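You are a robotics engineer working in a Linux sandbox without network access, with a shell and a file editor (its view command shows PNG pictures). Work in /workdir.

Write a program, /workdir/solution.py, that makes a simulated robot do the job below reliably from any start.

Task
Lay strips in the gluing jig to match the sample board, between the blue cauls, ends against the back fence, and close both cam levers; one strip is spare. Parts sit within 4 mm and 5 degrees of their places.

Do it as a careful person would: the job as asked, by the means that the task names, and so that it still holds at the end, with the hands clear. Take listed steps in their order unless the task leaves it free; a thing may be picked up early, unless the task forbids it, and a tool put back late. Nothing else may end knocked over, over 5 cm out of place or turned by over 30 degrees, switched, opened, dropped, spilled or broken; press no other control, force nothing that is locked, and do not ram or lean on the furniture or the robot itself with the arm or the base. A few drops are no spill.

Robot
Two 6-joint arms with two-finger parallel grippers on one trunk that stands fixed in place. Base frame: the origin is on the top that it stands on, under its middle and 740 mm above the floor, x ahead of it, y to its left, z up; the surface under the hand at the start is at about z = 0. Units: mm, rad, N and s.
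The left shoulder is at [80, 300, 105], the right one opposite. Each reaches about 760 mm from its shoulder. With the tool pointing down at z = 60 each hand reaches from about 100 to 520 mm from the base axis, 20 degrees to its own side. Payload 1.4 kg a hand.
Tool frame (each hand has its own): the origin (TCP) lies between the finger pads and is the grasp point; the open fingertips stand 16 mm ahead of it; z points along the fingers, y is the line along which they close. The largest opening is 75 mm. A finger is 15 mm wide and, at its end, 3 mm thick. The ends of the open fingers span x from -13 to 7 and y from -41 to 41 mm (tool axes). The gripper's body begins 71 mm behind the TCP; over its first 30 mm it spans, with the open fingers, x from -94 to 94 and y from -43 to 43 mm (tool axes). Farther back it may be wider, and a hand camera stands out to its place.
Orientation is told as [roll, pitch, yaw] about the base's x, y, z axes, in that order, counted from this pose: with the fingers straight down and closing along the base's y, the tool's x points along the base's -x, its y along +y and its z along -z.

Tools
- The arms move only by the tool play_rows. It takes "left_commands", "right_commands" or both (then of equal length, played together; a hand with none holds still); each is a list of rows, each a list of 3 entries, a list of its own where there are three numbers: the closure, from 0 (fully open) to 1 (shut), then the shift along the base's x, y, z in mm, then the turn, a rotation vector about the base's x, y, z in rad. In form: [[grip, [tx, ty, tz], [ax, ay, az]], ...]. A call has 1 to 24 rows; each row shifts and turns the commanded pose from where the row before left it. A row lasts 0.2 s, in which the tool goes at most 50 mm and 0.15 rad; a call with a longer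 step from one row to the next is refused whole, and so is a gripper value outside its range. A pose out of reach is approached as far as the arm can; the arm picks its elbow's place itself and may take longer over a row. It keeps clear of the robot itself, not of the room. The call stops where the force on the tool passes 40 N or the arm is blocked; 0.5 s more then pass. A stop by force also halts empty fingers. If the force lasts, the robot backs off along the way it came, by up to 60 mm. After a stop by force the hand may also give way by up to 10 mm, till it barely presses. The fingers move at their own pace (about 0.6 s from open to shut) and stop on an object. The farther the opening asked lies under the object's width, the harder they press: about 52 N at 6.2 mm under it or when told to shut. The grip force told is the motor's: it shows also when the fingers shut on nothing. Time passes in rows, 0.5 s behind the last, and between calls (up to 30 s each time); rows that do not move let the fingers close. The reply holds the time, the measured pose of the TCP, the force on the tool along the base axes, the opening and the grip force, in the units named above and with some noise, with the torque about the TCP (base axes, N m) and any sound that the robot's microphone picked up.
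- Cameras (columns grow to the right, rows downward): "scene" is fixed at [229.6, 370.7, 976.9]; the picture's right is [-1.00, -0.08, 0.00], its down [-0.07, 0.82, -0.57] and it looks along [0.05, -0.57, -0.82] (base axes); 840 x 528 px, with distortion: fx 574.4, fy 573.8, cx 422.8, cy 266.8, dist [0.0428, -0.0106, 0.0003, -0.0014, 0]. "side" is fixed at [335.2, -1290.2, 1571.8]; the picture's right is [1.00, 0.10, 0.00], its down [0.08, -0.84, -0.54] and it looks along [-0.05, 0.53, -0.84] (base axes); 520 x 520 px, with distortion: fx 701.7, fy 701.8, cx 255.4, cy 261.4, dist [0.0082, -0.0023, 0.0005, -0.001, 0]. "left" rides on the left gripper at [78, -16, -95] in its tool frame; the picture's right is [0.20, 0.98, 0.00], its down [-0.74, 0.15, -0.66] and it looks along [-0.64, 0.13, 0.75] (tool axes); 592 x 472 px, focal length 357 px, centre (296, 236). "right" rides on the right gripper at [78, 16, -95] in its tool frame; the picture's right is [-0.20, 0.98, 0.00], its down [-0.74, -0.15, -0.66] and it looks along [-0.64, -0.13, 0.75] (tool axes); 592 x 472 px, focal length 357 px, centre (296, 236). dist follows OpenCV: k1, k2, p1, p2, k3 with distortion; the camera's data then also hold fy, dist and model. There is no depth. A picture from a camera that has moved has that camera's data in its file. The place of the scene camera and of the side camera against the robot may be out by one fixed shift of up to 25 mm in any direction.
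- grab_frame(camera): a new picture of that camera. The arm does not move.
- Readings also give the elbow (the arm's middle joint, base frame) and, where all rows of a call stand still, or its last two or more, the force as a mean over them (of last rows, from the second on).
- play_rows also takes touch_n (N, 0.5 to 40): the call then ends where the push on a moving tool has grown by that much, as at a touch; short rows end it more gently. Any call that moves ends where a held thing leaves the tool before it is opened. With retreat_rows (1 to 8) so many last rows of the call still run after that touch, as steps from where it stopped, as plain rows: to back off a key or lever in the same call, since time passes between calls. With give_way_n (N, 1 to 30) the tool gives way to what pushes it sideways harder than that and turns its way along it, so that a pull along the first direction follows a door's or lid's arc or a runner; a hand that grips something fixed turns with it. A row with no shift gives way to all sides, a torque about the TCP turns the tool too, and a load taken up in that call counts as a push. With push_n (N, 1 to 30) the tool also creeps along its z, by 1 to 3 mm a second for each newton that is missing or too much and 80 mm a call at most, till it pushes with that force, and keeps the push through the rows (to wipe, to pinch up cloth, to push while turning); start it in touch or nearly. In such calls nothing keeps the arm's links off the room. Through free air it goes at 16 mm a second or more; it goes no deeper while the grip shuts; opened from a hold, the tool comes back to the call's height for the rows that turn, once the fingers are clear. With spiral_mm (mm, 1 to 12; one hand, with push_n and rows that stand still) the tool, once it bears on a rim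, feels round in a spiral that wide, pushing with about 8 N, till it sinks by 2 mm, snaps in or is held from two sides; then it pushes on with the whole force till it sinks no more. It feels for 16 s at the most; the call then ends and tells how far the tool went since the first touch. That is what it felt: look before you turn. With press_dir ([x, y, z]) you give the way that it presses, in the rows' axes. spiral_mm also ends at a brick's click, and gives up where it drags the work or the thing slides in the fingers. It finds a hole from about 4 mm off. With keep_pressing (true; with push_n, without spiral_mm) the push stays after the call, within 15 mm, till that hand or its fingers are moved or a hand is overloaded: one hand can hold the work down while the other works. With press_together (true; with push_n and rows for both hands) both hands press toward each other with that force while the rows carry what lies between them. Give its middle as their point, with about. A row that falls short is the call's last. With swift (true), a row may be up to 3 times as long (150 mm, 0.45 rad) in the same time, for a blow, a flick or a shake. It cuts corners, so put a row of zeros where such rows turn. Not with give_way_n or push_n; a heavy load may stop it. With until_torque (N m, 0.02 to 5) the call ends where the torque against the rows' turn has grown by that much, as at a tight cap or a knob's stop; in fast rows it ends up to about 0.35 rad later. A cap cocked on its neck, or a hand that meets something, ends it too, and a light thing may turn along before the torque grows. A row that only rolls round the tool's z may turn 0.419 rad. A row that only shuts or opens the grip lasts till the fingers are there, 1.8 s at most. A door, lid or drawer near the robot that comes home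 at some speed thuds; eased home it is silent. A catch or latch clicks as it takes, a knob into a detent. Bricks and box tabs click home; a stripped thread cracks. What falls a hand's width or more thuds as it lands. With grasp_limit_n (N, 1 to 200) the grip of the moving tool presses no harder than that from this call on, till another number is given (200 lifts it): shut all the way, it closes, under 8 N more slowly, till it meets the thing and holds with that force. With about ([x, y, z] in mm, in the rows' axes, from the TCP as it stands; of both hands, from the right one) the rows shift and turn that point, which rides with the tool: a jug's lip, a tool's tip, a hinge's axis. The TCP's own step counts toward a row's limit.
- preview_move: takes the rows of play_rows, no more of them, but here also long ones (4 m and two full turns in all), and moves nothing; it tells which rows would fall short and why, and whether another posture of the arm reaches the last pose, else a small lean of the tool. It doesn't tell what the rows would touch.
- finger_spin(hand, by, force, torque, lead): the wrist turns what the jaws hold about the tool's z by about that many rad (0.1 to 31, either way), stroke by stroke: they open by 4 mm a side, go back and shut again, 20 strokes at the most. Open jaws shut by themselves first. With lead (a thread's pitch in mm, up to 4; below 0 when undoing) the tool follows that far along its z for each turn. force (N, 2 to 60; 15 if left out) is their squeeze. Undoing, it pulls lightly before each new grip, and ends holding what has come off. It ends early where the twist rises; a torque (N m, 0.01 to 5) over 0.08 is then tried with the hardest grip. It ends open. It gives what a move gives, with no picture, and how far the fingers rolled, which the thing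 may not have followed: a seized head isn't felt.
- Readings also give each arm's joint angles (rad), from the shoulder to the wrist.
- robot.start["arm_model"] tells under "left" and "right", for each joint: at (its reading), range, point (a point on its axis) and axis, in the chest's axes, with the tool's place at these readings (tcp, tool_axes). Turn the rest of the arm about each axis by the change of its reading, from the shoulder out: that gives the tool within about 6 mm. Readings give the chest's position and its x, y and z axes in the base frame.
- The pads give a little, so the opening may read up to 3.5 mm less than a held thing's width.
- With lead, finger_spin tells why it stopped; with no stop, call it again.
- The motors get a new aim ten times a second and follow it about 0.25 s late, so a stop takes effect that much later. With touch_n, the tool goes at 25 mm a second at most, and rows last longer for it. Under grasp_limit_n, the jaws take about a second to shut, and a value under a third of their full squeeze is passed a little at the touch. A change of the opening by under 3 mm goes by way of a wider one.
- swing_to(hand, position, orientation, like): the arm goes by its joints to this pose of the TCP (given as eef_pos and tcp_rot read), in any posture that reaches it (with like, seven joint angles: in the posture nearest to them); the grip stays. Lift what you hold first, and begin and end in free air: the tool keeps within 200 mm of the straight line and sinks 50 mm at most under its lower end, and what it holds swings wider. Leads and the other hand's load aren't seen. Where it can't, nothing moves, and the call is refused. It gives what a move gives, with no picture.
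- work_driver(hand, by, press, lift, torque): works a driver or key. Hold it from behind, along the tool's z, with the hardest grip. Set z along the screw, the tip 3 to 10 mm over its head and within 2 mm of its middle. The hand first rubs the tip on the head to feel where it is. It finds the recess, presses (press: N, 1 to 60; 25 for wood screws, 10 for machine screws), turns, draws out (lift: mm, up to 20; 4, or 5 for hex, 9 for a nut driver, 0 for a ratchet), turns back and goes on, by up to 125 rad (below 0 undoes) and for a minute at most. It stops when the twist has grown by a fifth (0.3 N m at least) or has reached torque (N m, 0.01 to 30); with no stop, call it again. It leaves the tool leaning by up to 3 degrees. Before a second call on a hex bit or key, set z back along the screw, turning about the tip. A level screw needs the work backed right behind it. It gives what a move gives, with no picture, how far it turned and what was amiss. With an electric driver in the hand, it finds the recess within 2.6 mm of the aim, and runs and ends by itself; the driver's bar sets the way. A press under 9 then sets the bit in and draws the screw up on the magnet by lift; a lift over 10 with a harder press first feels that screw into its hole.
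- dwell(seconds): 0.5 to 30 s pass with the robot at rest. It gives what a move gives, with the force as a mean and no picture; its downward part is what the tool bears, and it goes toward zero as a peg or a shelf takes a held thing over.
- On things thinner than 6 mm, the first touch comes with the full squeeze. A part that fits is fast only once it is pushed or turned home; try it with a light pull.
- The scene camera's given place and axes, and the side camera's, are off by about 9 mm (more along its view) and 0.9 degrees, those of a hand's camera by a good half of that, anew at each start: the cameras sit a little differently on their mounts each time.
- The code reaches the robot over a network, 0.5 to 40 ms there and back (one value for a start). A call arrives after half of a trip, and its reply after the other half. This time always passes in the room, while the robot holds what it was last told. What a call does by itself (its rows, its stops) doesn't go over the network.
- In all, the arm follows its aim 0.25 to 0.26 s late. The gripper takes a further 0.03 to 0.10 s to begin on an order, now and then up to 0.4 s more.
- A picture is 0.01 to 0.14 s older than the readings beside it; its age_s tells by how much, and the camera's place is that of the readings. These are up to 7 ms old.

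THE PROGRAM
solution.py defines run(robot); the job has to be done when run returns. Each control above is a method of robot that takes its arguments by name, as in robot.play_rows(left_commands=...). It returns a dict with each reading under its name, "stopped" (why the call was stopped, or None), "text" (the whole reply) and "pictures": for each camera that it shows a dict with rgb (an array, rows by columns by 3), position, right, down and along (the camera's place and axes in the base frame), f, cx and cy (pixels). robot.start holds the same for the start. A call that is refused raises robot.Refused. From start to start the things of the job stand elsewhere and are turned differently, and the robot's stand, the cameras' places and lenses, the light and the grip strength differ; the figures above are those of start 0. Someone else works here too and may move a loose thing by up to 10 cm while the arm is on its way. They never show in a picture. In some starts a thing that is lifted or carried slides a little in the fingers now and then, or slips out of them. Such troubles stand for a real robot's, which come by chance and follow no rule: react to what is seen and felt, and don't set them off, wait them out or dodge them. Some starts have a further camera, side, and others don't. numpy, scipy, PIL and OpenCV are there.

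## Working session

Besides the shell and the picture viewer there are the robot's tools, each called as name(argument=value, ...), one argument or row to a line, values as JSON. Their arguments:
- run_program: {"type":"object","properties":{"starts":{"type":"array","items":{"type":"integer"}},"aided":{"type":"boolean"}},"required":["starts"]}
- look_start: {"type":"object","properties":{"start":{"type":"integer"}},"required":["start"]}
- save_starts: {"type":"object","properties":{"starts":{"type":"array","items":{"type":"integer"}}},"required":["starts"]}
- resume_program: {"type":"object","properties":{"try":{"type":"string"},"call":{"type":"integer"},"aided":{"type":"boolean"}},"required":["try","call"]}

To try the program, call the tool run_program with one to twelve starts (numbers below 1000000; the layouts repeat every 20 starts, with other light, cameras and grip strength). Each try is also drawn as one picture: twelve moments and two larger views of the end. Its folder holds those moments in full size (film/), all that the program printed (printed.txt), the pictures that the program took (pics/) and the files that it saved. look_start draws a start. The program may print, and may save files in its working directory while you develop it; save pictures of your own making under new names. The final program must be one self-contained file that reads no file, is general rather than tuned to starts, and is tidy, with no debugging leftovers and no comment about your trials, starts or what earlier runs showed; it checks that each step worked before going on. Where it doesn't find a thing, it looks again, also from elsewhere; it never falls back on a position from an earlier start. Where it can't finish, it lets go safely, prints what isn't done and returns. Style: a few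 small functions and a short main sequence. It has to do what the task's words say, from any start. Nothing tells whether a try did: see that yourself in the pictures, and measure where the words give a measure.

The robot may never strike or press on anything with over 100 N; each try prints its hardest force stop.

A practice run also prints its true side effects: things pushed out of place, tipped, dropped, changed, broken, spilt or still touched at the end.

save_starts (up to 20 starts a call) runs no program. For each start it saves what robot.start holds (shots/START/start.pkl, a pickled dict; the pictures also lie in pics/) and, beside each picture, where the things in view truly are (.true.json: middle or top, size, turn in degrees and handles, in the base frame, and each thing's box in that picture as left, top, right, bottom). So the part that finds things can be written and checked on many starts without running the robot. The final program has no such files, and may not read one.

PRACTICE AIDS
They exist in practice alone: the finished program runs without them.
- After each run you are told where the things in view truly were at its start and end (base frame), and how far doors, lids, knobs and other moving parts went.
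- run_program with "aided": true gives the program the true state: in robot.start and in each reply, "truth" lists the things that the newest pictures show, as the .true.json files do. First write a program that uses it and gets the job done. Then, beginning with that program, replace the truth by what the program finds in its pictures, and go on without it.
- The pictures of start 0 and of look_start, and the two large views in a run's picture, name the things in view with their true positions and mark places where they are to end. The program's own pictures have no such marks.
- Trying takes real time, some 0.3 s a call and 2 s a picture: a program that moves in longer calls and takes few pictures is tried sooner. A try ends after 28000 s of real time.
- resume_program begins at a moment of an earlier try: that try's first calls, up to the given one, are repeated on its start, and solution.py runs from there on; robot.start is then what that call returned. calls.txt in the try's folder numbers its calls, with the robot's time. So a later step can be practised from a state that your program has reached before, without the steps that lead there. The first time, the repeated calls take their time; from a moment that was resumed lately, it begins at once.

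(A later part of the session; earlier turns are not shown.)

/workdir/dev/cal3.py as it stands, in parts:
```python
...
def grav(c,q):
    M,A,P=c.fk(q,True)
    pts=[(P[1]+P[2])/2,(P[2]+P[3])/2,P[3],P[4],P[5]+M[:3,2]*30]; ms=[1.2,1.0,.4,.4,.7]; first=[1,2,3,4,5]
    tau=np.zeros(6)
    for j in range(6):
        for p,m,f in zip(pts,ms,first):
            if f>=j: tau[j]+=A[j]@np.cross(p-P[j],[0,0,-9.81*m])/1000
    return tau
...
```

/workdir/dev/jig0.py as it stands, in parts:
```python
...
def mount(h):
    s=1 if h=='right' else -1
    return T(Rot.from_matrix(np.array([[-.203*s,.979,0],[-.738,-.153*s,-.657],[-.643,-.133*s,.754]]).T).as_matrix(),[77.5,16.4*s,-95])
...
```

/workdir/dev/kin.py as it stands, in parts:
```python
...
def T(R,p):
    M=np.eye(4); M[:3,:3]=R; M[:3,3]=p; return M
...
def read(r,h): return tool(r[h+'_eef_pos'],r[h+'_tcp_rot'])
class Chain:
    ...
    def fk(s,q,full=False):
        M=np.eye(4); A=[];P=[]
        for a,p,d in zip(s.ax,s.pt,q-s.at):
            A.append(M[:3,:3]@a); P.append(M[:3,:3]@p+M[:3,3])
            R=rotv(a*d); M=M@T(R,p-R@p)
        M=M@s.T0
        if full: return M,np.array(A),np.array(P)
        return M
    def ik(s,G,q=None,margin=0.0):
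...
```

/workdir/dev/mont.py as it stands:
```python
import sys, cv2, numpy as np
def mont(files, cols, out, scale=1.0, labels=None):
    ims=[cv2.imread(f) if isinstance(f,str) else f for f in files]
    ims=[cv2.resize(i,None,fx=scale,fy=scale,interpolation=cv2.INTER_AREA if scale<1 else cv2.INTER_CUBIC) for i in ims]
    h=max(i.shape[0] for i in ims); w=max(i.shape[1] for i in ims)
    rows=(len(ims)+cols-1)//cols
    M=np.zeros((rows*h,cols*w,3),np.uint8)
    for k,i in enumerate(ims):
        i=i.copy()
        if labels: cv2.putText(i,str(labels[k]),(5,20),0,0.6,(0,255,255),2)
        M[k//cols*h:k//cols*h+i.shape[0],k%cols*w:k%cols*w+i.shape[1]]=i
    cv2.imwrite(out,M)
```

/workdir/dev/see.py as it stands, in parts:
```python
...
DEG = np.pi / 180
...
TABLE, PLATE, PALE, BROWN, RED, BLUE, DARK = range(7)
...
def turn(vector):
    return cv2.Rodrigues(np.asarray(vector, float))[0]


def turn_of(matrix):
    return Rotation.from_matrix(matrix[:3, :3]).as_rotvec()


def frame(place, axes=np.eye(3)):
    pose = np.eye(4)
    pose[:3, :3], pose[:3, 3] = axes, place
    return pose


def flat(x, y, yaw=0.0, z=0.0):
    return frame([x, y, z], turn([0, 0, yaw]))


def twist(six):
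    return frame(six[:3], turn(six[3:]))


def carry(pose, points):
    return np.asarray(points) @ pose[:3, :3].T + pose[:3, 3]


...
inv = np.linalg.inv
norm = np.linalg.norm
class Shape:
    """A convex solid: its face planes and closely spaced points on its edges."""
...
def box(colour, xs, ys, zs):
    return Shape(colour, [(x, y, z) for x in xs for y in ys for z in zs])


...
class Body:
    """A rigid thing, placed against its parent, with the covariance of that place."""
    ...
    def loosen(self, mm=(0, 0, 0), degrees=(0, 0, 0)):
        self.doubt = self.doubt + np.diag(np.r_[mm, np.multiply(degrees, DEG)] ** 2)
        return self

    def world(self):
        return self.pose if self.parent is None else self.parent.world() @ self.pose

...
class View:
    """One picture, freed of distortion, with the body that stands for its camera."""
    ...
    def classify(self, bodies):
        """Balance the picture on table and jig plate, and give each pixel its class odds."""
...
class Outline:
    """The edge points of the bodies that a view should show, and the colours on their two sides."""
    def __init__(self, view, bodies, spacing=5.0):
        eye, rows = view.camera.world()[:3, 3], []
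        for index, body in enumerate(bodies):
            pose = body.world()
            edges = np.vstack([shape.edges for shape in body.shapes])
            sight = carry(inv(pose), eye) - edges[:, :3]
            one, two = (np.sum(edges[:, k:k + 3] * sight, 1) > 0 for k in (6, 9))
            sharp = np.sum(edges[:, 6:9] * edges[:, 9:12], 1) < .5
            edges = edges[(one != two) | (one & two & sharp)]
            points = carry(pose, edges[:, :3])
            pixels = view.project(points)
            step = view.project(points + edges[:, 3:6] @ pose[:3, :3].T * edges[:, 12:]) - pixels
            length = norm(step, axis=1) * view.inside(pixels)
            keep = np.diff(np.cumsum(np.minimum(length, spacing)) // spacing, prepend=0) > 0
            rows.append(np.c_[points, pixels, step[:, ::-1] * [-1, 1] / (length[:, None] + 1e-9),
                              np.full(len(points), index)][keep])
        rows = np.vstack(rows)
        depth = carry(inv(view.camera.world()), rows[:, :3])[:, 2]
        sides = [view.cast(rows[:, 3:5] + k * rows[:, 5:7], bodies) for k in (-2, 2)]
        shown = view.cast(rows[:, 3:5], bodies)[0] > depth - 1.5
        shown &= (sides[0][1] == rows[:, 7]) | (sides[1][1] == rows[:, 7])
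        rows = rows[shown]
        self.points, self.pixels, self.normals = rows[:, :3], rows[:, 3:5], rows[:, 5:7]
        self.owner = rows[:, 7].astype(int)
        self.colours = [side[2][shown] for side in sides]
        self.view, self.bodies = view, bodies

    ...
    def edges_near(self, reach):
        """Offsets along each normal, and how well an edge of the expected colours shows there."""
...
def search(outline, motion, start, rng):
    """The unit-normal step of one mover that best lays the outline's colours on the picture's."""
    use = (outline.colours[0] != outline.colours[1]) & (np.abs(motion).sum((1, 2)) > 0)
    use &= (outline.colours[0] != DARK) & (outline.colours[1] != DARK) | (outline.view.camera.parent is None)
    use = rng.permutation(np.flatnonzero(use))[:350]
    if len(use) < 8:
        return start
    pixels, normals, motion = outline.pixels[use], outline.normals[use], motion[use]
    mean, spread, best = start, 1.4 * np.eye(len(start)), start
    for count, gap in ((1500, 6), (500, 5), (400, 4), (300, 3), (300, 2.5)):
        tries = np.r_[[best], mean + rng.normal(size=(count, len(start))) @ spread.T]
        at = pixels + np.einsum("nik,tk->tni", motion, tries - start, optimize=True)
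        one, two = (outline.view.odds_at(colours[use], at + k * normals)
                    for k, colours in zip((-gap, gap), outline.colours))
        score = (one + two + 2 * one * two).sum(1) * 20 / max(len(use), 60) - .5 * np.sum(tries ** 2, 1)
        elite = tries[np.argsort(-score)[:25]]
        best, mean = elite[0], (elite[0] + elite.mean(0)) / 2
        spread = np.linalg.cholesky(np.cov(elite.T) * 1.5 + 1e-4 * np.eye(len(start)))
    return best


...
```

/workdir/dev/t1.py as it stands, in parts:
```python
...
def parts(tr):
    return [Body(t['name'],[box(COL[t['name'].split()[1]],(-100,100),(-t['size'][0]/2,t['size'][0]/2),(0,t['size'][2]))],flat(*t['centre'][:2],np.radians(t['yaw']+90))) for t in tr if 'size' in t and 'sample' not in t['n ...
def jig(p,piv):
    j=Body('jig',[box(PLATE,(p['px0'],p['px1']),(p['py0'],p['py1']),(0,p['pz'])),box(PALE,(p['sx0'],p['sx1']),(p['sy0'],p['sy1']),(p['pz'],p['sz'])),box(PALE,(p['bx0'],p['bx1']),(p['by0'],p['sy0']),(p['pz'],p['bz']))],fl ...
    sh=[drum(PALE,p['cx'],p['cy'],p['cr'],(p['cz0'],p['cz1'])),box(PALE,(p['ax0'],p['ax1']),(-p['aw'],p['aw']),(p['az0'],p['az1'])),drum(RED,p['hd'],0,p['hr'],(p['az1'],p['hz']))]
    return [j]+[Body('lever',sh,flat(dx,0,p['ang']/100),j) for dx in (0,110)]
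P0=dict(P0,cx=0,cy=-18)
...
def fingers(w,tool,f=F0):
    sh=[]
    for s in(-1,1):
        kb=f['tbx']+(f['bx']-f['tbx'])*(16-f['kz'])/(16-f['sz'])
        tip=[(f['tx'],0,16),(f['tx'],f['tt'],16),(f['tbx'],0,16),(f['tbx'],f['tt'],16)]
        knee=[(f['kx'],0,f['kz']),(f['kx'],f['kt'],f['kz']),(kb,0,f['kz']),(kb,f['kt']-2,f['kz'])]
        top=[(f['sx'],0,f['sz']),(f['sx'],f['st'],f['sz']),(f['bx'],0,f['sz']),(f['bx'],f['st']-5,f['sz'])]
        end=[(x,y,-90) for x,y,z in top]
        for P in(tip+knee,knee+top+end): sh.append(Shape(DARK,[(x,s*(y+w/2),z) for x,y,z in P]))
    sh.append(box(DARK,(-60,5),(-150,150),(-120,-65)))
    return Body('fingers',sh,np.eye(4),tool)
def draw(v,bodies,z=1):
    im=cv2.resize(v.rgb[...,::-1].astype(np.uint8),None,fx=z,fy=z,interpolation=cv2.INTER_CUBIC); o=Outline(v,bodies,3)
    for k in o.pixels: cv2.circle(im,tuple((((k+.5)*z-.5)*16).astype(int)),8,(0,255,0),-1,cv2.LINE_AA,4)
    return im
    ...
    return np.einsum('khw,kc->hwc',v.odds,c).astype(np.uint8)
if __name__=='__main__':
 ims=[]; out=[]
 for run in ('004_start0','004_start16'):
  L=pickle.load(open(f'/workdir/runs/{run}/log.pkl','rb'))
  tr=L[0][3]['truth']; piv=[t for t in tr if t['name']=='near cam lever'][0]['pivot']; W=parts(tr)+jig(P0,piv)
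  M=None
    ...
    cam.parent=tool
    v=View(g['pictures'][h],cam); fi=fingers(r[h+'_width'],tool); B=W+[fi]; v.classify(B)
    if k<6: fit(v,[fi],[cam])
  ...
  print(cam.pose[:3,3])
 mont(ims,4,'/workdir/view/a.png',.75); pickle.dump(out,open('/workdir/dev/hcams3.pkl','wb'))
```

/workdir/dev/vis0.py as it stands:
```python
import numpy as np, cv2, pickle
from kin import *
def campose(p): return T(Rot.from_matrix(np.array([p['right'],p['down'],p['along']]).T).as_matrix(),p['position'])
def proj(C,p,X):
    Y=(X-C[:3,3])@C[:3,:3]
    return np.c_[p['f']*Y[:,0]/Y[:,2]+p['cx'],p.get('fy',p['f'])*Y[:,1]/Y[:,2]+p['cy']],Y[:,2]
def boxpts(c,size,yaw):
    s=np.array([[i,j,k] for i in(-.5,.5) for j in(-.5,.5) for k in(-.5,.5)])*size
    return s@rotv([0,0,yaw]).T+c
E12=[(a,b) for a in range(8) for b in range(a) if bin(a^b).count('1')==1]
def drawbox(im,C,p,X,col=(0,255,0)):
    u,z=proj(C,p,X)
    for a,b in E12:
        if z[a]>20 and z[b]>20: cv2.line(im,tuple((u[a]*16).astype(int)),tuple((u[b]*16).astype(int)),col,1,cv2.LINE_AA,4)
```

View /workdir/view/a.png

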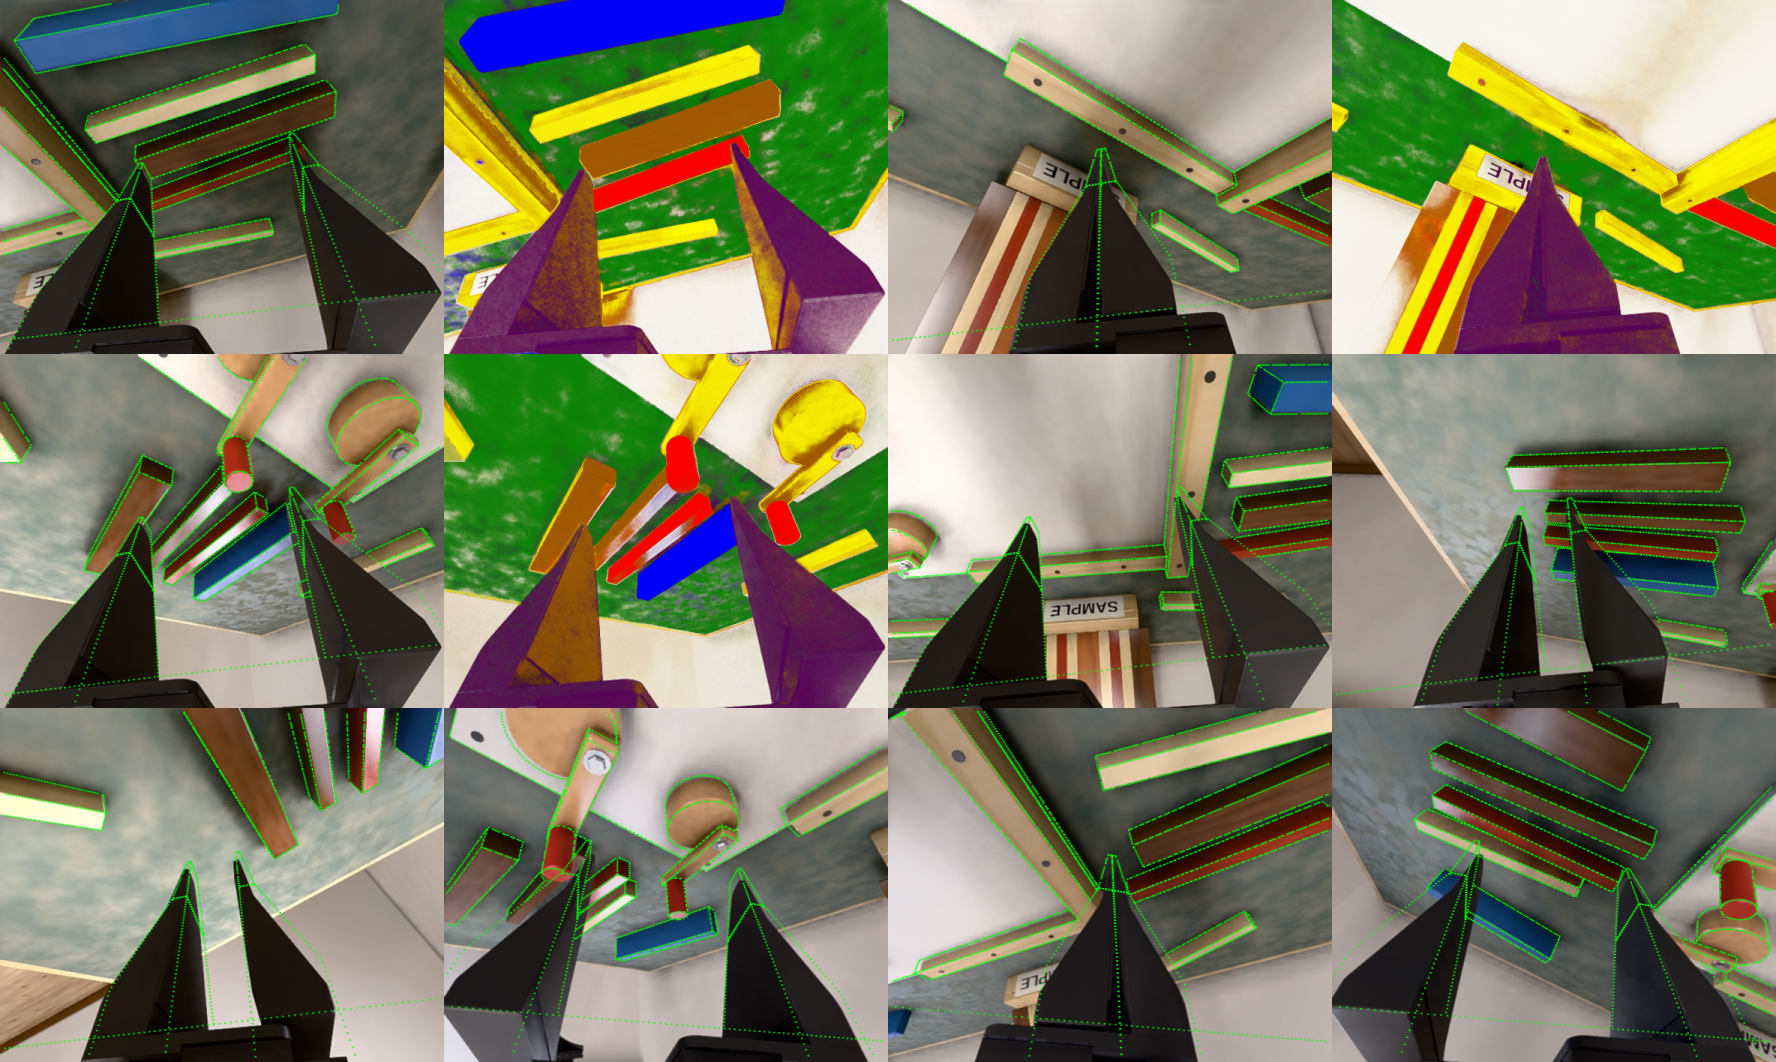

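```bash
cd /workdir; python3 - <<'E'
import re
s=open('dev/see.py').read()
s=s.replace("""        rows = rows[shown]
""","""        shown &= (sides[0][2] != DARK) | (sides[1][2] != DARK)
        rows = rows[shown]
""")
open('dev/see.py','w').write(s)
s=open('dev/t1.py').read()
s=s.replace("    sh.append(box(DARK,(-60,5),(-150,150),(-120,-65)))\n","")
s=s.replace("def draw(","def crop(p): return dict(p,rgb=p['rgb'][:405])\ndef draw(")
open('dev/t1.py','w').write(s)
E
cat > dev/ba.py <<'E'
from t1 import *
from scipy.optimize import least_squares
import scipy.sparse as sp
def gather(v,B,width=1.5,only=None):
    o=Outline(v,B,6); off,mer=o.edges_near(3*width); w=mer*np.exp(-.5*(off/width)**2); k=w.argmax(1); ok=w.max(1)>.12
    pix=o.pixels+o.normals*off[np.arange(len(k)),k][:,None]; out=[]
    for bi,b in enumerate(B):
        if only is not None and bi not in only: continue
        m=np.flatnonzero(ok&(o.owner==bi))
        if not len(m): continue
        P=carry(inv(b.world()),o.points[m]); C=np.vstack([s.corners for s in b.shapes]); pairs=[]; n0=0
        for s in b.shapes:
            n=len(s.corners); pairs+=[(n0+i,n0+j) for i in range(n) for j in range(i) if n<20 or i-j in(1,2,46) ]; n0+=n
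        pairs=np.array(pairs); a,c=C[pairs[:,0]],C[pairs[:,1]]; d=c-a; dd=(d*d).sum(1)+1e-9
        t=np.clip(((P[:,None]-a)*d).sum(2)/dd,0,1); e=norm(a+t[...,None]*d-P[:,None],axis=2); j=e.argmin(1)
        for i,mi in enumerate(m):
            if e[i,j[i]]<.01: out.append((bi,*pairs[j[i]],t[i,j[i]],*pix[mi],*o.normals[mi]))
    return np.array(out)
def resid(C,f,c,corners,obs):
    i=obs[:,0].astype(int); st=np.cumsum([0]+[len(x) for x in corners]); A=np.vstack(corners)
    a,b=A[st[i]+obs[:,1].astype(int)],A[st[i]+obs[:,2].astype(int)]
    def pr(P): Y=carry(inv(C),P); return f*Y[:,:2]/Y[:,2:]+c
    p=pr(a+(b-a)*obs[:,3:4]); d=pr(a+(b-a)*(obs[:,3:4]+.01))-p; d/=norm(d,axis=1)[:,None]
    e=obs[:,4:6]-p; return e[:,0]*d[:,1]-e[:,1]*d[:,0]
def gn(fun,nshared,nviews,prior_s,prior_v,its=6):
    """fun(xs)->ctx ; per-view residual ctx(k,xv)"""
    xs=np.zeros(nshared); xv=np.zeros((nviews,6)); eps=np.r_[[.01]*3,[1e-4]*3]
    for it in range(its):
        ctx=fun(xs); cs=[fun(xs+.01*np.eye(nshared)[i]) for i in range(nshared)]
        H=np.diag(1/prior_s**2); g=-xs/prior_s**2; keep=[]; rr=[]
        for k in range(nviews):
            r=ctx(k,xv[k]); w=1/(1+r*r)/1.5; rr.append(r)
            A=np.stack([(c(k,xv[k])-r)/.01 for c in cs],1); B=np.stack([(ctx(k,xv[k]+eps*np.eye(6)[i])-r)/eps[i] for i in range(6)],1)
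            V=inv(B.T*w@B+np.diag(1/prior_v**2)); W=A.T*w@B; gb=-B.T@(w*r)-xv[k]/prior_v**2
            H+=A.T*w@A-W@V@W.T; g+=-A.T@(w*r)-W@V@gb; keep.append((V,W,gb))
        d=np.linalg.solve(H,g); xs=xs+d
        for k,(V,W,gb) in enumerate(keep): xv[k]+=V@(gb-W.T@d)
    return xs,xv,np.sqrt(np.diag(inv(H))),np.median(np.abs(np.concatenate(rr)))
def wc(b): return carry(b.world(),np.vstack([s.corners for s in b.shapes]))
if __name__=='__main__':
  out=pickle.load(open('/workdir/dev/hcams3.pkl','rb')); runs=('004_start0','004_start16'); P=dict(P0); keys=list(P)
  Ls={r:pickle.load(open(f'/workdir/runs/{r}/log.pkl','rb')) for r in runs}; TR={r:Ls[r][0][3]['truth'] for r in runs}
  piv={r:np.array([t for t in TR[r] if t['name']=='near cam lever'][0]['pivot']) for r in runs}; PA={r:parts(TR[r]) for r in runs}; PA0={r:[p.pose for p in PA[r]] for r in runs}
  cams=[o[2] for o in out]
  for rnd,width in enumerate((3,2,1.5)):
    obs=[]
    for (run,k,_,q),C in zip(out,cams):
        tag,h,r,g=[l for l in Ls[run] if l[0]=='pic'][k]; cam=Body('cam',[],C); tool=Body('t',[],inv(mount(h)),cam)
        v=View(crop(g['pictures'][h]),cam); B=PA[run]+jig(P,piv[run])+[fingers(r[h+'_width'],tool)]; v.classify(B); obs.append(gather(v,B,width,range(len(B)-1)))
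    cache={}
    def fun(xs):
        p={k:P[k]+xs[i] for i,k in enumerate(keys)}; co={}
        for ri,r in enumerate(runs):
            y=xs[len(keys)+36*ri:][:36].reshape(12,3); key=(r,tuple(p.values()))
            if key not in cache: cache[key]=[wc(b) for b in jig(p,piv[r])]
            co[r]=[carry(P0_@flat(a[0],a[1],a[2]/100),b.shapes[0].corners) for b,P0_,a in zip(PA[r],PA0[r],y)]+cache[key]
        return lambda k,xv: resid(cams[k]@twist(xv),v.f,v.centre,co[out[k][0]],obs[k])
    xs,xv,sd,med=gn(fun,len(keys)+72,len(out),np.r_[[3.]*len(keys),[.3,.3,.5]*24],np.array([5,5,5,.03,.03,.03]),4)
    P={k:P[k]+xs[i] for i,k in enumerate(keys)}; cams=[C@twist(x) for C,x in zip(cams,xv)]
    print(med,{k:round(float(x),1) for k,x in P.items()})
  print(sd[:len(keys)])
  pickle.dump([(o[0],o[1],C,o[3]) for o,C in zip(out,cams)],open('/workdir/dev/hcams4.pkl','wb')); pickle.dump(P,open('/workdir/dev/P.pkl','wb'))
E
time python3 dev/ba.py
```

```text
0.37615582170315154 {'px0': -63.0, 'px1': 176.4, 'py0': -63.3, 'py1': 300.0, 'pz': 12.4, 'sy0': 276.0, 'sy1': 300.2, 'sz': 40.7, 'sx0': -63.1, 'sx1': 178.2, 'bx0': 153.6, 'bx1': 178.4, 'by0': 41.0, 'bz': 26.5, 'cx': -1.0, 'cy': -16.9, 'cr': 27.9, 'cz0': 14.7, 'cz1': 35.0, 'ax0': -11.3, 'ax1': 73.6, 'aw': 8.2, 'az0': 37.1, 'az1': 45.8, 'hr': 8.8, 'hz': 80.2, 'hd': 63.3, 'ang': -139.2}
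0.3314767867873305 {'px0': -63.0, 'px1': 176.2, 'py0': -63.1, 'py1': 299.9, 'pz': 12.8, 'sy0': 276.1, 'sy1': 300.2, 'sz': 41.0, 'sx0': -63.1, 'sx1': 178.0, 'bx0': 153.6, 'bx1': 178.4, 'by0': 41.3, 'bz': 26.7, 'cx': -1.1, 'cy': -16.8, 'cr': 28.0, 'cz0': 15.1, 'cz1': 35.0, 'ax0': -11.7, 'ax1': 73.6, 'aw': 8.3, 'az0': 37.3, 'az1': 45.4, 'hr': 8.8, 'hz': 80.1, 'hd': 63.3, 'ang': -139.1}
0.3183290351690668 {'px0': -63.1, 'px1': 176.1, 'py0': -63.1, 'py1': 299.9, 'pz': 12.9, 'sy0': 276.2, 'sy1': 300.3, 'sz': 41.0, 'sx0': -63.1, 'sx1': 178.0, 'bx0': 153.6, 'bx1': 178.3, 'by0': 41.4, 'bz': 26.7, 'cx': -1.1, 'cy': -16.9, 'cr': 28.1, 'cz0': 15.1, 'cz1': 35.1, 'ax0': -11.9, 'ax1': 73.7, 'aw': 8.4, 'az0': 37.4, 'az1': 45.0, 'hr': 8.9, 'hz': 80.0, 'hd': 63.2, 'ang': -139.1}
[0.1 0.1 0.1 0.1 0.1 0.1 0.1 0.1 0.1 0.2 0.1 0.1 0.1 0.1 0.1 0.  0.  0.1 0.1 0.1 0.1 0.  0.1 0.1 0.  0.1 0.1 0.1]
real	2m13.133s
user	2m10.545s
sys	0m1.133s
```

```bash
cd /workdir; cat > dev/arm1.py <<'E'
from t1 import *
from cal3 import grav
from scipy.optimize import least_squares
out=pickle.load(open('/workdir/dev/hcams4.pkl','rb'))
for run in ('004_start0','004_start16'):
  L=pickle.load(open(f'/workdir/runs/{run}/log.pkl','rb')); pics=[l for l in L if l[0]=='pic']; h=pics[0][1]; c=Chain(L[0][3],h)
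  D=[]
  for r,k,C,q in out:
    if r!=run: continue
    qq=c.ik(read(pics[k][2],h),np.array(pics[k][2][h+'_joint angles'])[J])[0]
    prev=np.array((pics[k-1][2] if k else L[0][3])[h+'_joint angles'])[J]
    D.append((qq,C,grav(c,qq),np.sign(qq-prev),c.fk(qq,True)))
  def test(name,n,fn,sg):
    def res(x):
        r=[]
        for q,C,tau,sn,F in D:
            M=fn(x[6:],q,tau,sn,F)@twist(x[:6]*np.r_[1,1,1,DEG,DEG,DEG])@mount(h)@inv(mount(h)); G=C@inv(mount(h)); r.append(np.r_[M[:3,3]-G[:3,3],200*turn_of(M@inv(G))])
        return np.r_[np.ravel(r),.5*x/np.r_[[6]*3,[2]*3,sg]]
    r=least_squares(res,np.zeros(6+n),loss='soft_l1',f_scale=1); e=r.fun[:-6-n].reshape(-1,6)
    print(run[4:],name,'rms',e.std(0),'x',r.x.round(2)); return e
  test('joints',6,lambda x,q,t,s,F:c.fk(q+x*DEG),[3]*6)
  test('joints+flex+lash',18,lambda x,q,t,s,F:c.fk(q+(x[:6]+x[6:12]*t+x[12:]*s)*DEG),[3]*6+[1]*12)
  def full(x,q,t,s,F):
      M=np.eye(4)
      for i,(a,p,d) in enumerate(zip(c.ax,c.pt,q-c.at)):
          R=turn(a*d); M=M@frame(p)@twist(x[6*i:6*i+6]*np.r_[1,1,1,DEG,DEG,DEG])@frame(-p)@frame(p-R@p,R)
      return M@c.T0
  e=test('full',36,full,([5]*3+[2]*3)*6)
  def wrist(x,q,t,s,F):
      M=c.fk(q+x[:6]*DEG); A=F[1]; M[:3,:3]=turn((x[6]*A[3]+x[7]*A[4])*DEG)@M[:3,:3]; M[:3,3]+=x[8:11]; return M
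  test('joints+tilt about tcp+base',11,wrist,[3]*8+[5]*3)
E
time python3 dev/arm1.py
```

```text
start0 joints rms [4.1 5.5 2.2 1.  0.8 0.6] x [  3.9   4.5 -20.3  -0.3   0.5  -0.6   0.5  -1.3   5.5  -7.1   1.4  -0.6]
start0 joints+flex+lash rms [2.9 5.7 1.1 1.  1.  2.1] x [ 4.5  4.3 -1.1 -0.1  0.7 -0.7  0.4 -4.3  4.  -3.1  1.1 -0.7  0.   0.2 -0.2  0.   0.1  0.   0.5 -0.  -0.  -0.1 -0.1 -0.1]
start0 full rms [0.8 0.9 0.6 0.7 0.9 0.6] x [  7.    4.5  -1.1  -0.3   0.6  -1.  -13.7   4.5  -0.5   0.   -0.4   0.   -1.    2.7  -0.5   0.2   0.2   0.    0.9  -0.9   0.7  -0.3  -0.2   0.2   1.7  -2.5  -0.6  -0.7
  -0.5   0.1   1.2  -1.7  -1.6  -0.9   0.4  -0.2  -1.2  -3.    0.8  -1.1   0.1   0.6]
start0 joints+tilt about tcp+base rms [0.8 0.9 0.7 1.1 0.8 0.6] x [  7.    4.6  -0.5  -0.3   0.7  -0.7   0.2   0.2   0.   -3.5   1.4  -0.8   0.3  -0.1 -14.2   4.3   2.5]
start16 joints rms [1.9 3.5 1.2 1.5 0.7 0.7] x [10.1 -1.9 -5.8  0.   0.4 -0.1 -1.  -0.2  1.4 -2.1 -2.3  0.6]
start16 joints+flex+lash rms [1.9 3.  0.8 1.6 0.5 1.1] x [ 9.2 -2.   0.3  0.1  0.5 -0.1 -1.  -1.7  1.  -1.2 -2.3  0.7 -0.   0.1 -0.1  0.4  0.3 -0.   0.2 -0.1 -0.  -0.1 -0.1 -0.1]
start16 full rms [0.6 0.8 0.6 0.7 0.7 0.7] x [ 8.8 -1.6 -1.3 -0.1  0.5  0.7 -5.7  3.  -0.2  0.1 -0.7  0.3 -1.4 -1.6 -0.2 -0.6  0.2  0.2 -0.   1.   0.7 -0.3 -0.   0.2 -0.   1.1  0.3 -0.3  0.4  0.4  0.7  2.6 -2.1
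 -1.2 -0.7  1.9  2.7  1.6  1.   1.6 -2.2 -0.6]
start16 joints+tilt about tcp+base rms [0.7 0.8 0.8 1.7 0.6 0.7] x [ 8.8 -2.5 -1.5 -0.1  0.5 -0.1 -0.8  0.4  0.2 -1.7 -2.4  0.9 -0.1  0.1 -6.5  2.6  2.1]
real	1m59.819s
user	1m59.087s
sys	0m0.340s
```

```bash
cd /workdir; cat > dev/fing.py <<'E'
from ba import *
F=dict(tz=11,tx=6,tt=2,bz=13,tbx=-5,bt=2,kz=-13,kt=6.5,kx=6,kbx=-25,sz=-54,st=22,sx=7,bx=-45,ez=-62,et=22.5)
def fcorners(f):
    tip=[(f['tx'],0,f['tz']),(f['tx'],f['tt'],f['tz']),(f['tbx'],0,f['bz']),(f['tbx'],f['bt'],f['bz'])]
    knee=[(f['kx'],0,f['kz']),(f['kx'],f['kt'],f['kz']),(f['kbx'],0,f['kz'])]
    top=[(f['sx'],0,f['sz']),(f['sx'],f['st'],f['sz']),(f['bx'],0,f['sz'])]
    end=[(f['sx'],0,-80),(f['sx'],f['et'],-80),(f['bx']-15,0,-80)]
    return tip+knee,knee+top+end
def fing(w,tool,f): return Body('fingers',[Shape(DARK,[(x,s*(y+w/2),z) for x,y,z in P]) for s in(-1,1) for P in fcorners(f)],np.eye(4),tool)
if __name__=='__main__':
  data=[]
  for i in range(20):
    s=pickle.load(open(f'/workdir/shots/{i}/start.pkl','rb'))
    for h in('left','right'): data.append((h,[(s[h+'_width'],s['pictures'][h],read(s,h))]))
  for run in ('004_start0','004_start16'):
    L=pickle.load(open(f'/workdir/runs/{run}/log.pkl','rb')); pics=[l for l in L if l[0]=='pic']; h=pics[0][1]
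    data.append((h,[(r[h+'_width'],g['pictures'][h],read(r,h)) for _,_,r,g in pics if r[h+'_width']<70]))
  M=[mount(h) for h,_ in data]; keys=list(F); V=[]
  for (h,ims),m in zip(data,M):
    vs=[]
    for w,p,G in ims:
        tool=Body('t',[],G); v=View(dict(p,rgb=p['rgb'][:395]),Body('c',[],m,tool)); v.classify([fing(w,tool,F)]); v.odds[TABLE]=1-v.odds[DARK]*1; vs.append(v); v.tone=None
    V.append(vs)
  for rnd,width in enumerate((3,2,1.5,1.5)):
    obs=[]
    for k,(h,ims) in enumerate(data):
        ob=[]
        for (w,p,G),v in zip(ims,V[k]):
            tool=v.camera.parent; v.camera.pose=M[k]; B=[fing(w,tool,F)]
            if rnd<2 and len(ims)==1: v.camera.doubt*=0; v.camera.loosen((4,4,4),(.4,.4,.4)); fit(v,B,[v.camera]); M[k]=v.camera.pose
            ob.append(gather(v,B,width*(2 if len(ims)>1 and rnd<2 else 1)))
        obs.append(ob)
    def fun(xs):
        f={k:F[k]+xs[i] for i,k in enumerate(keys)}; P=np.array(sum(fcorners(f),[]))
        def ctx(k,xv):
            m=M[k]@twist(xv); e=inv(mount(data[k][0]))@m
            return np.concatenate([resid(m,357.2,np.array([295.5,235.5]),[np.vstack([(P+[0,w/2,0])*[1,s,1] for s in(-1,1)])],o) for (w,_,_),o in zip(data[k][1],obs[k])]+[e[:3,3]/4*1.2,turn_of(e)/(.4*DEG)*1.2])
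        return ctx
    xs,xv,sd,med=gn(fun,len(keys),len(data),np.full(len(keys),4.),np.array([9,9,9,.03,.03,.03]),4)
    F={k:F[k]+xs[i] for i,k in enumerate(keys)}; M=[C@twist(x) for C,x in zip(M,xv)]
    print(med,{k:round(float(x),1) for k,x in F.items()})
  print(sd)
  E=np.array([np.r_[m[:3,3]-mount(h)[:3,3],turn_of(m@inv(mount(h)))/DEG] for m,(h,_) in zip(M,data)])
  print('left',E[:40:2].mean(0),E[:40:2].std(0),'right',E[1:40:2].mean(0),E[1:40:2].std(0)); print(E[[1,40,32,41]])
  ims=[]
  for k,j in((0,0),(3,0),(8,0),(40,1),(40,2),(41,4)):
    v=V[k][j]; v.camera.pose=M[k]; ims.append(draw(v,[fing(data[k][1][j][0],v.camera.parent,F)],1)[160:])
  mont(ims,3,'/workdir/view/a.png',1); pickle.dump(F,open('/workdir/dev/F.pkl','wb'))
E
time python3 dev/fing.py
```

```text
0.6881155719348452 {'tz': 11.6, 'tx': 6.0, 'tt': 2.8, 'bz': 12.1, 'tbx': -5.1, 'bt': 2.0, 'kz': -12.6, 'kt': 6.5, 'kx': 6.3, 'kbx': -24.4, 'sz': -54.2, 'st': 22.3, 'sx': 7.8, 'bx': -48.0, 'ez': -62.0, 'et': 21.1}
0.5491291744683904 {'tz': 11.5, 'tx': 6.3, 'tt': 2.7, 'bz': 11.8, 'tbx': -5.3, 'bt': 2.0, 'kz': -12.6, 'kt': 6.5, 'kx': 6.4, 'kbx': -24.0, 'sz': -54.8, 'st': 22.5, 'sx': 8.0, 'bx': -49.7, 'ez': -62.0, 'et': 21.0}
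0.44087230471630845 {'tz': 11.2, 'tx': 6.2, 'tt': 2.8, 'bz': 11.7, 'tbx': -5.5, 'bt': 2.0, 'kz': -12.6, 'kt': 6.5, 'kx': 6.3, 'kbx': -23.9, 'sz': -55.5, 'st': 22.5, 'sx': 8.2, 'bx': -50.2, 'ez': -62.0, 'et': 20.5}
0.44320504805858185 {'tz': 11.2, 'tx': 5.9, 'tt': 2.8, 'bz': 11.6, 'tbx': -5.7, 'bt': 2.0, 'kz': -12.6, 'kt': 6.2, 'kx': 6.5, 'kbx': -23.9, 'sz': -56.1, 'st': 22.6, 'sx': 8.3, 'bx': -50.3, 'ez': -62.0, 'et': 20.1}
[0.7 0.7 0.1 0.7 0.7 4.  0.7 0.1 0.7 0.7 0.7 0.1 0.7 0.7 4.  0.3]
left [ 0.5  0.3 -0.2 -0.  -0.6 -0.6] [2.7 1.8 5.1 0.4 0.5 0.3] right [ 0.2 -0.2 -0.8 -0.2 -0.5  0.5] [2.9 1.9 5.7 0.5 0.5 0.3]
[[-1.4 -0.2  7.8 -0.4  0.1  0.3]
 [-0.8  2.5 -1.8 -1.4  1.   1.8]
 [ 5.4 -3.3 -7.4  0.6 -1.2 -1. ]
 [ 4.1  3.8 -7.9  2.7  3.   0.9]]
real	0m24.471s
user	0m22.984s
sys	0m1.303s
```

View /workdir/view/a.png

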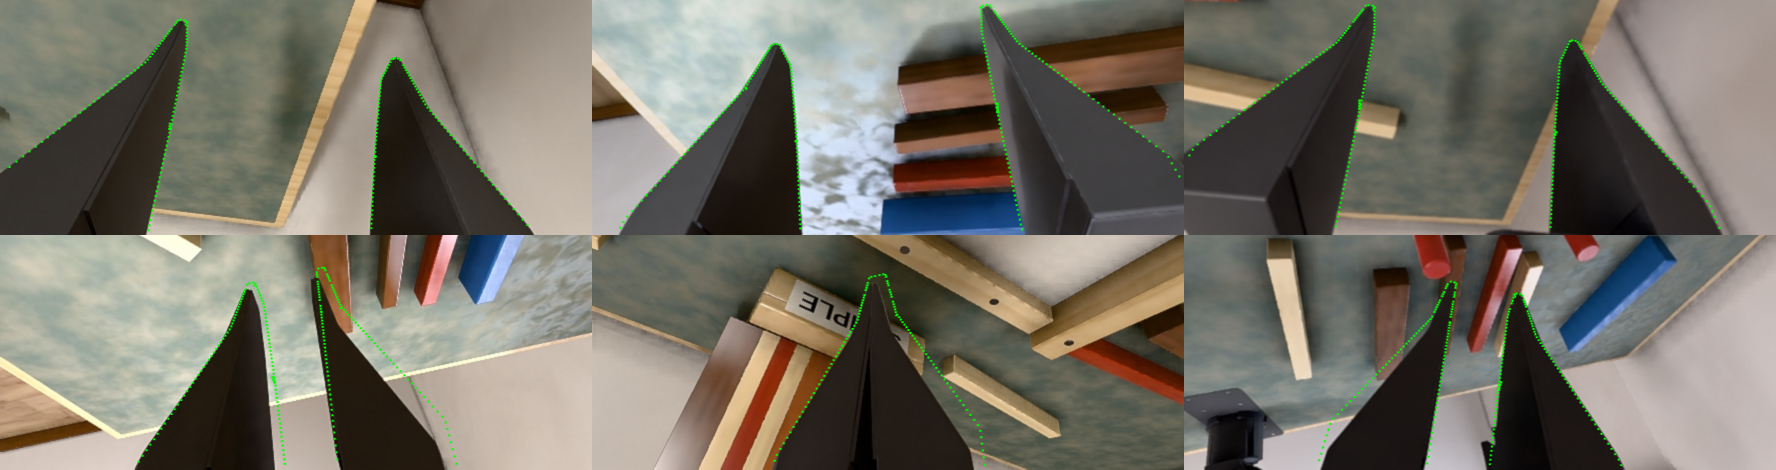

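```bash
cd /workdir; python3 - <<'E'
s=open('dev/see.py').read()
s=s.replace("    use &= (outline.colours[0] != DARK) & (outline.colours[1] != DARK) | (outline.view.camera.parent is None)\n","")
open('dev/see.py','w').write(s)
s=open('dev/fing.py').read()
s=s.replace("M=[mount(h) for h,_ in data];","M=[mount(h) for h,_ in data]; M[40]=frame([5,4.5,0])@M[40]; M[41]=frame([6,-2.5,0])@M[41];")
s=s.replace("if rnd<2 and len(ims)==1: v.camera.doubt*=0; v.camera.loosen((4,4,4),(.4,.4,.4));","if rnd<2 and len(ims)==1: v.camera.pose=mount(h); v.camera.doubt*=0; v.camera.loosen((4,4,4),(.3,.3,.3));")
s=s.replace("v.odds[TABLE]=1-v.odds[DARK]*1;","v.odds[DARK]=np.clip((-.25-v.tone[...,2])/.3,0,1)*(abs(v.tone[...,0]-.1)<.25); v.odds[TABLE]=1-v.odds[DARK]*1;")
s=s.replace("F=dict(tz=11,tx=6,tt=2,bz=13,tbx=-5,bt=2,kz=-13,kt=6.5,kx=6,kbx=-25,sz=-54,st=22,sx=7,bx=-45,ez=-62,et=22.5)","F=dict(tz=10,tx=6,tt=1.5,bz=12,tbx=-5,bt=1.5,kz=-15,kt=6.5,kx=6,kbx=-25,sz=-56,st=23,sx=7,bx=-48,ez=-62,et=23)")
s=s.replace("(3,2,1.5,1.5)","(3,2,2,1.5,1.5)")
open('dev/fing.py','w').write(s)
E
time python3 dev/fing.py
```

```text
0.5052666204679238 {'tz': 9.5, 'tx': 4.7, 'tt': 2.4, 'bz': 10.3, 'tbx': -7.0, 'bt': 1.5, 'kz': -15.7, 'kt': 6.0, 'kx': 6.1, 'kbx': -26.1, 'sz': -58.8, 'st': 22.4, 'sx': 8.5, 'bx': -46.8, 'ez': -62.0, 'et': 24.2}
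0.42793499429145515 {'tz': 9.6, 'tx': 4.1, 'tt': 2.8, 'bz': 9.8, 'tbx': -7.6, 'bt': 1.5, 'kz': -16.3, 'kt': 5.9, 'kx': 6.2, 'kbx': -26.4, 'sz': -61.3, 'st': 22.7, 'sx': 9.3, 'bx': -47.2, 'ez': -62.0, 'et': 23.4}
0.3824655765645396 {'tz': 8.9, 'tx': 2.8, 'tt': 2.8, 'bz': 8.7, 'tbx': -8.9, 'bt': 1.5, 'kz': -17.6, 'kt': 6.0, 'kx': 5.4, 'kbx': -27.2, 'sz': -62.7, 'st': 22.8, 'sx': 9.3, 'bx': -46.4, 'ez': -62.0, 'et': 22.8}
0.34928161942696945 {'tz': 7.9, 'tx': 1.4, 'tt': 2.8, 'bz': 7.4, 'tbx': -10.3, 'bt': 1.5, 'kz': -18.9, 'kt': 6.0, 'kx': 4.6, 'kbx': -28.1, 'sz': -63.7, 'st': 22.8, 'sx': 9.0, 'bx': -45.6, 'ez': -62.0, 'et': 22.9}
0.3394001854590202 {'tz': 6.8, 'tx': -0.0, 'tt': 2.8, 'bz': 6.1, 'tbx': -11.7, 'bt': 1.5, 'kz': -20.3, 'kt': 6.0, 'kx': 3.7, 'kbx': -29.0, 'sz': -64.7, 'st': 22.8, 'sx': 8.7, 'bx': -44.8, 'ez': -62.0, 'et': 23.0}
[0.7 0.7 0.  0.7 0.7 4.  0.7 0.1 0.7 0.7 0.7 0.1 0.7 0.8 4.  0.3]
left [ 1.6  0.9 -0.7  0.  -4.4 -0.6] [3.9 2.6 5.2 0.2 0.3 0.3] right [ 0.3  0.1 -0.9 -0.1 -4.4  0.7] [3.8 3.  4.5 0.3 0.5 0.4]
[[ 6.2  6.5 -2.  -0.5 -3.5  1.2]
 [ 6.2  3.1 -3.  -1.1 -3.  -0.3]
 [ 9.1 -3.9 -1.6  0.2 -3.6 -1. ]
 [ 8.5 -0.8 -2.6  0.7 -2.9  0.2]]
real	0m31.713s
user	0m30.471s
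sys	0m1.229s
```

View /workdir/view/a.png

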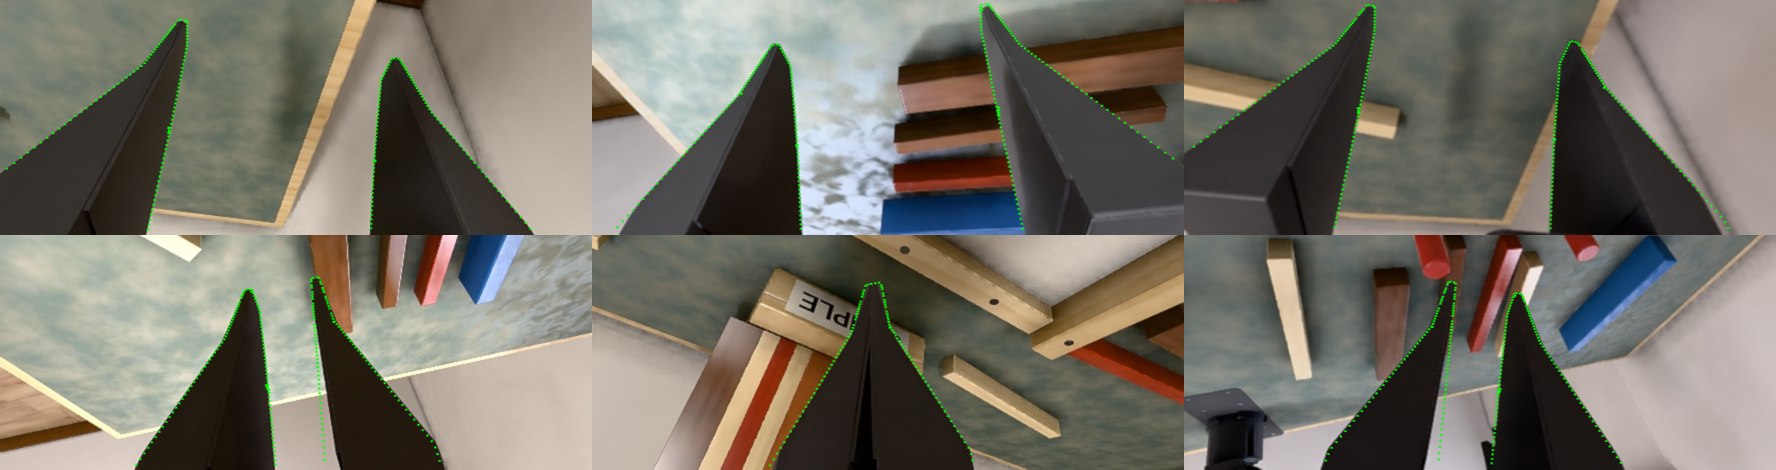

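```bash
cd /workdir; python3 - <<'E'
s=open('dev/ba.py').read()
s=s.replace("def gn(fun,nshared,nviews,prior_s,prior_v,its=6):","def gn(fun,nshared,nviews,prior_s,prior_v,its=6,hard=0):").replace("rr.append(r)","rr.append(r); w[len(w)-hard:]=2")
open('dev/ba.py','w').write(s)
s=open('dev/fing.py').read()
s=s.replace("np.array([9,9,9,.03,.03,.03]),4)","np.array([9,9,9,.03,.03,.03]),4,6)")
s=s.replace("ez=-62,et=23)","si=2,bi=2,et=23,ki=0,ti=0)")
s=s.replace("top=[(f['sx'],0,f['sz']),(f['sx'],f['st'],f['sz']),(f['bx'],0,f['sz'])]","top=[(f['sx'],f['si'],f['sz']),(f['sx'],f['st'],f['sz']),(f['bx'],f['bi'],f['sz'])]")
s=s.replace("end=[(f['sx'],0,-80),(f['sx'],f['et'],-80),(f['bx']-15,0,-80)]","end=[(f['sx'],f['si'],-80),(f['sx'],f['et'],-80),(f['bx']-10,f['bi'],-80)]")
s=s.replace("knee=[(f['kx'],0,f['kz'])","knee=[(f['kx'],f['ki'],f['kz'])").replace("(f['kbx'],0,f['kz'])","(f['kbx'],f['ki'],f['kz'])").replace("tip=[(f['tx'],0,f['tz'])","tip=[(f['tx'],f['ti'],f['tz'])").replace("(f['tbx'],0,f['bz'])","(f['tbx'],f['ti'],f['bz'])")
open('dev/fing.py','w').write(s)
E
time python3 dev/fing.py | tail -8
```

```text
0.34456217920504606 {'tz': 10.9, 'tx': 7.7, 'tt': 2.2, 'bz': 10.7, 'tbx': -3.9, 'bt': 1.9, 'kz': -11.6, 'kt': 5.8, 'kx': 7.3, 'kbx': -23.1, 'sz': -56.1, 'st': 23.2, 'sx': 8.2, 'bx': -65.6, 'si': 4.6, 'bi': 3.2, 'et': 22.2, 'ki': -0.3, 'ti': -0.8}
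0.33867565738795535 {'tz': 11.1, 'tx': 7.6, 'tt': 2.2, 'bz': 10.9, 'tbx': -4.0, 'bt': 1.9, 'kz': -11.4, 'kt': 5.7, 'kx': 7.3, 'kbx': -23.0, 'sz': -56.4, 'st': 23.2, 'sx': 8.3, 'bx': -65.8, 'si': 4.6, 'bi': 3.2, 'et': 22.3, 'ki': -0.3, 'ti': -0.7}
[0.4 0.4 0.1 0.4 0.4 4.  0.4 0.  0.4 0.4 0.4 0.1 0.4 0.6 0.1 0.1 0.5 0.  0. ]
left [ 0.4  2.2 -0.1 -0.  -0.1  0.1] [3.8 2.4 5.3 0.2 0.1 0.1] right [-0.9 -1.2 -0.2 -0.  -0.1 -0.1] [3.8 2.8 4.5 0.3 0.2 0.2]
[[ 5.9  4.5 -1.1 -0.4  0.3  0.1]
 [ 4.4  4.   0.8 -0.4  0.5 -0. ]
 [ 8.4 -1.9 -0.7  0.1  0.3 -0. ]
 [ 7.  -1.6  1.1  0.1  0.5  0. ]]
real	0m33.563s
user	0m32.512s
sys	0m1.045s
```

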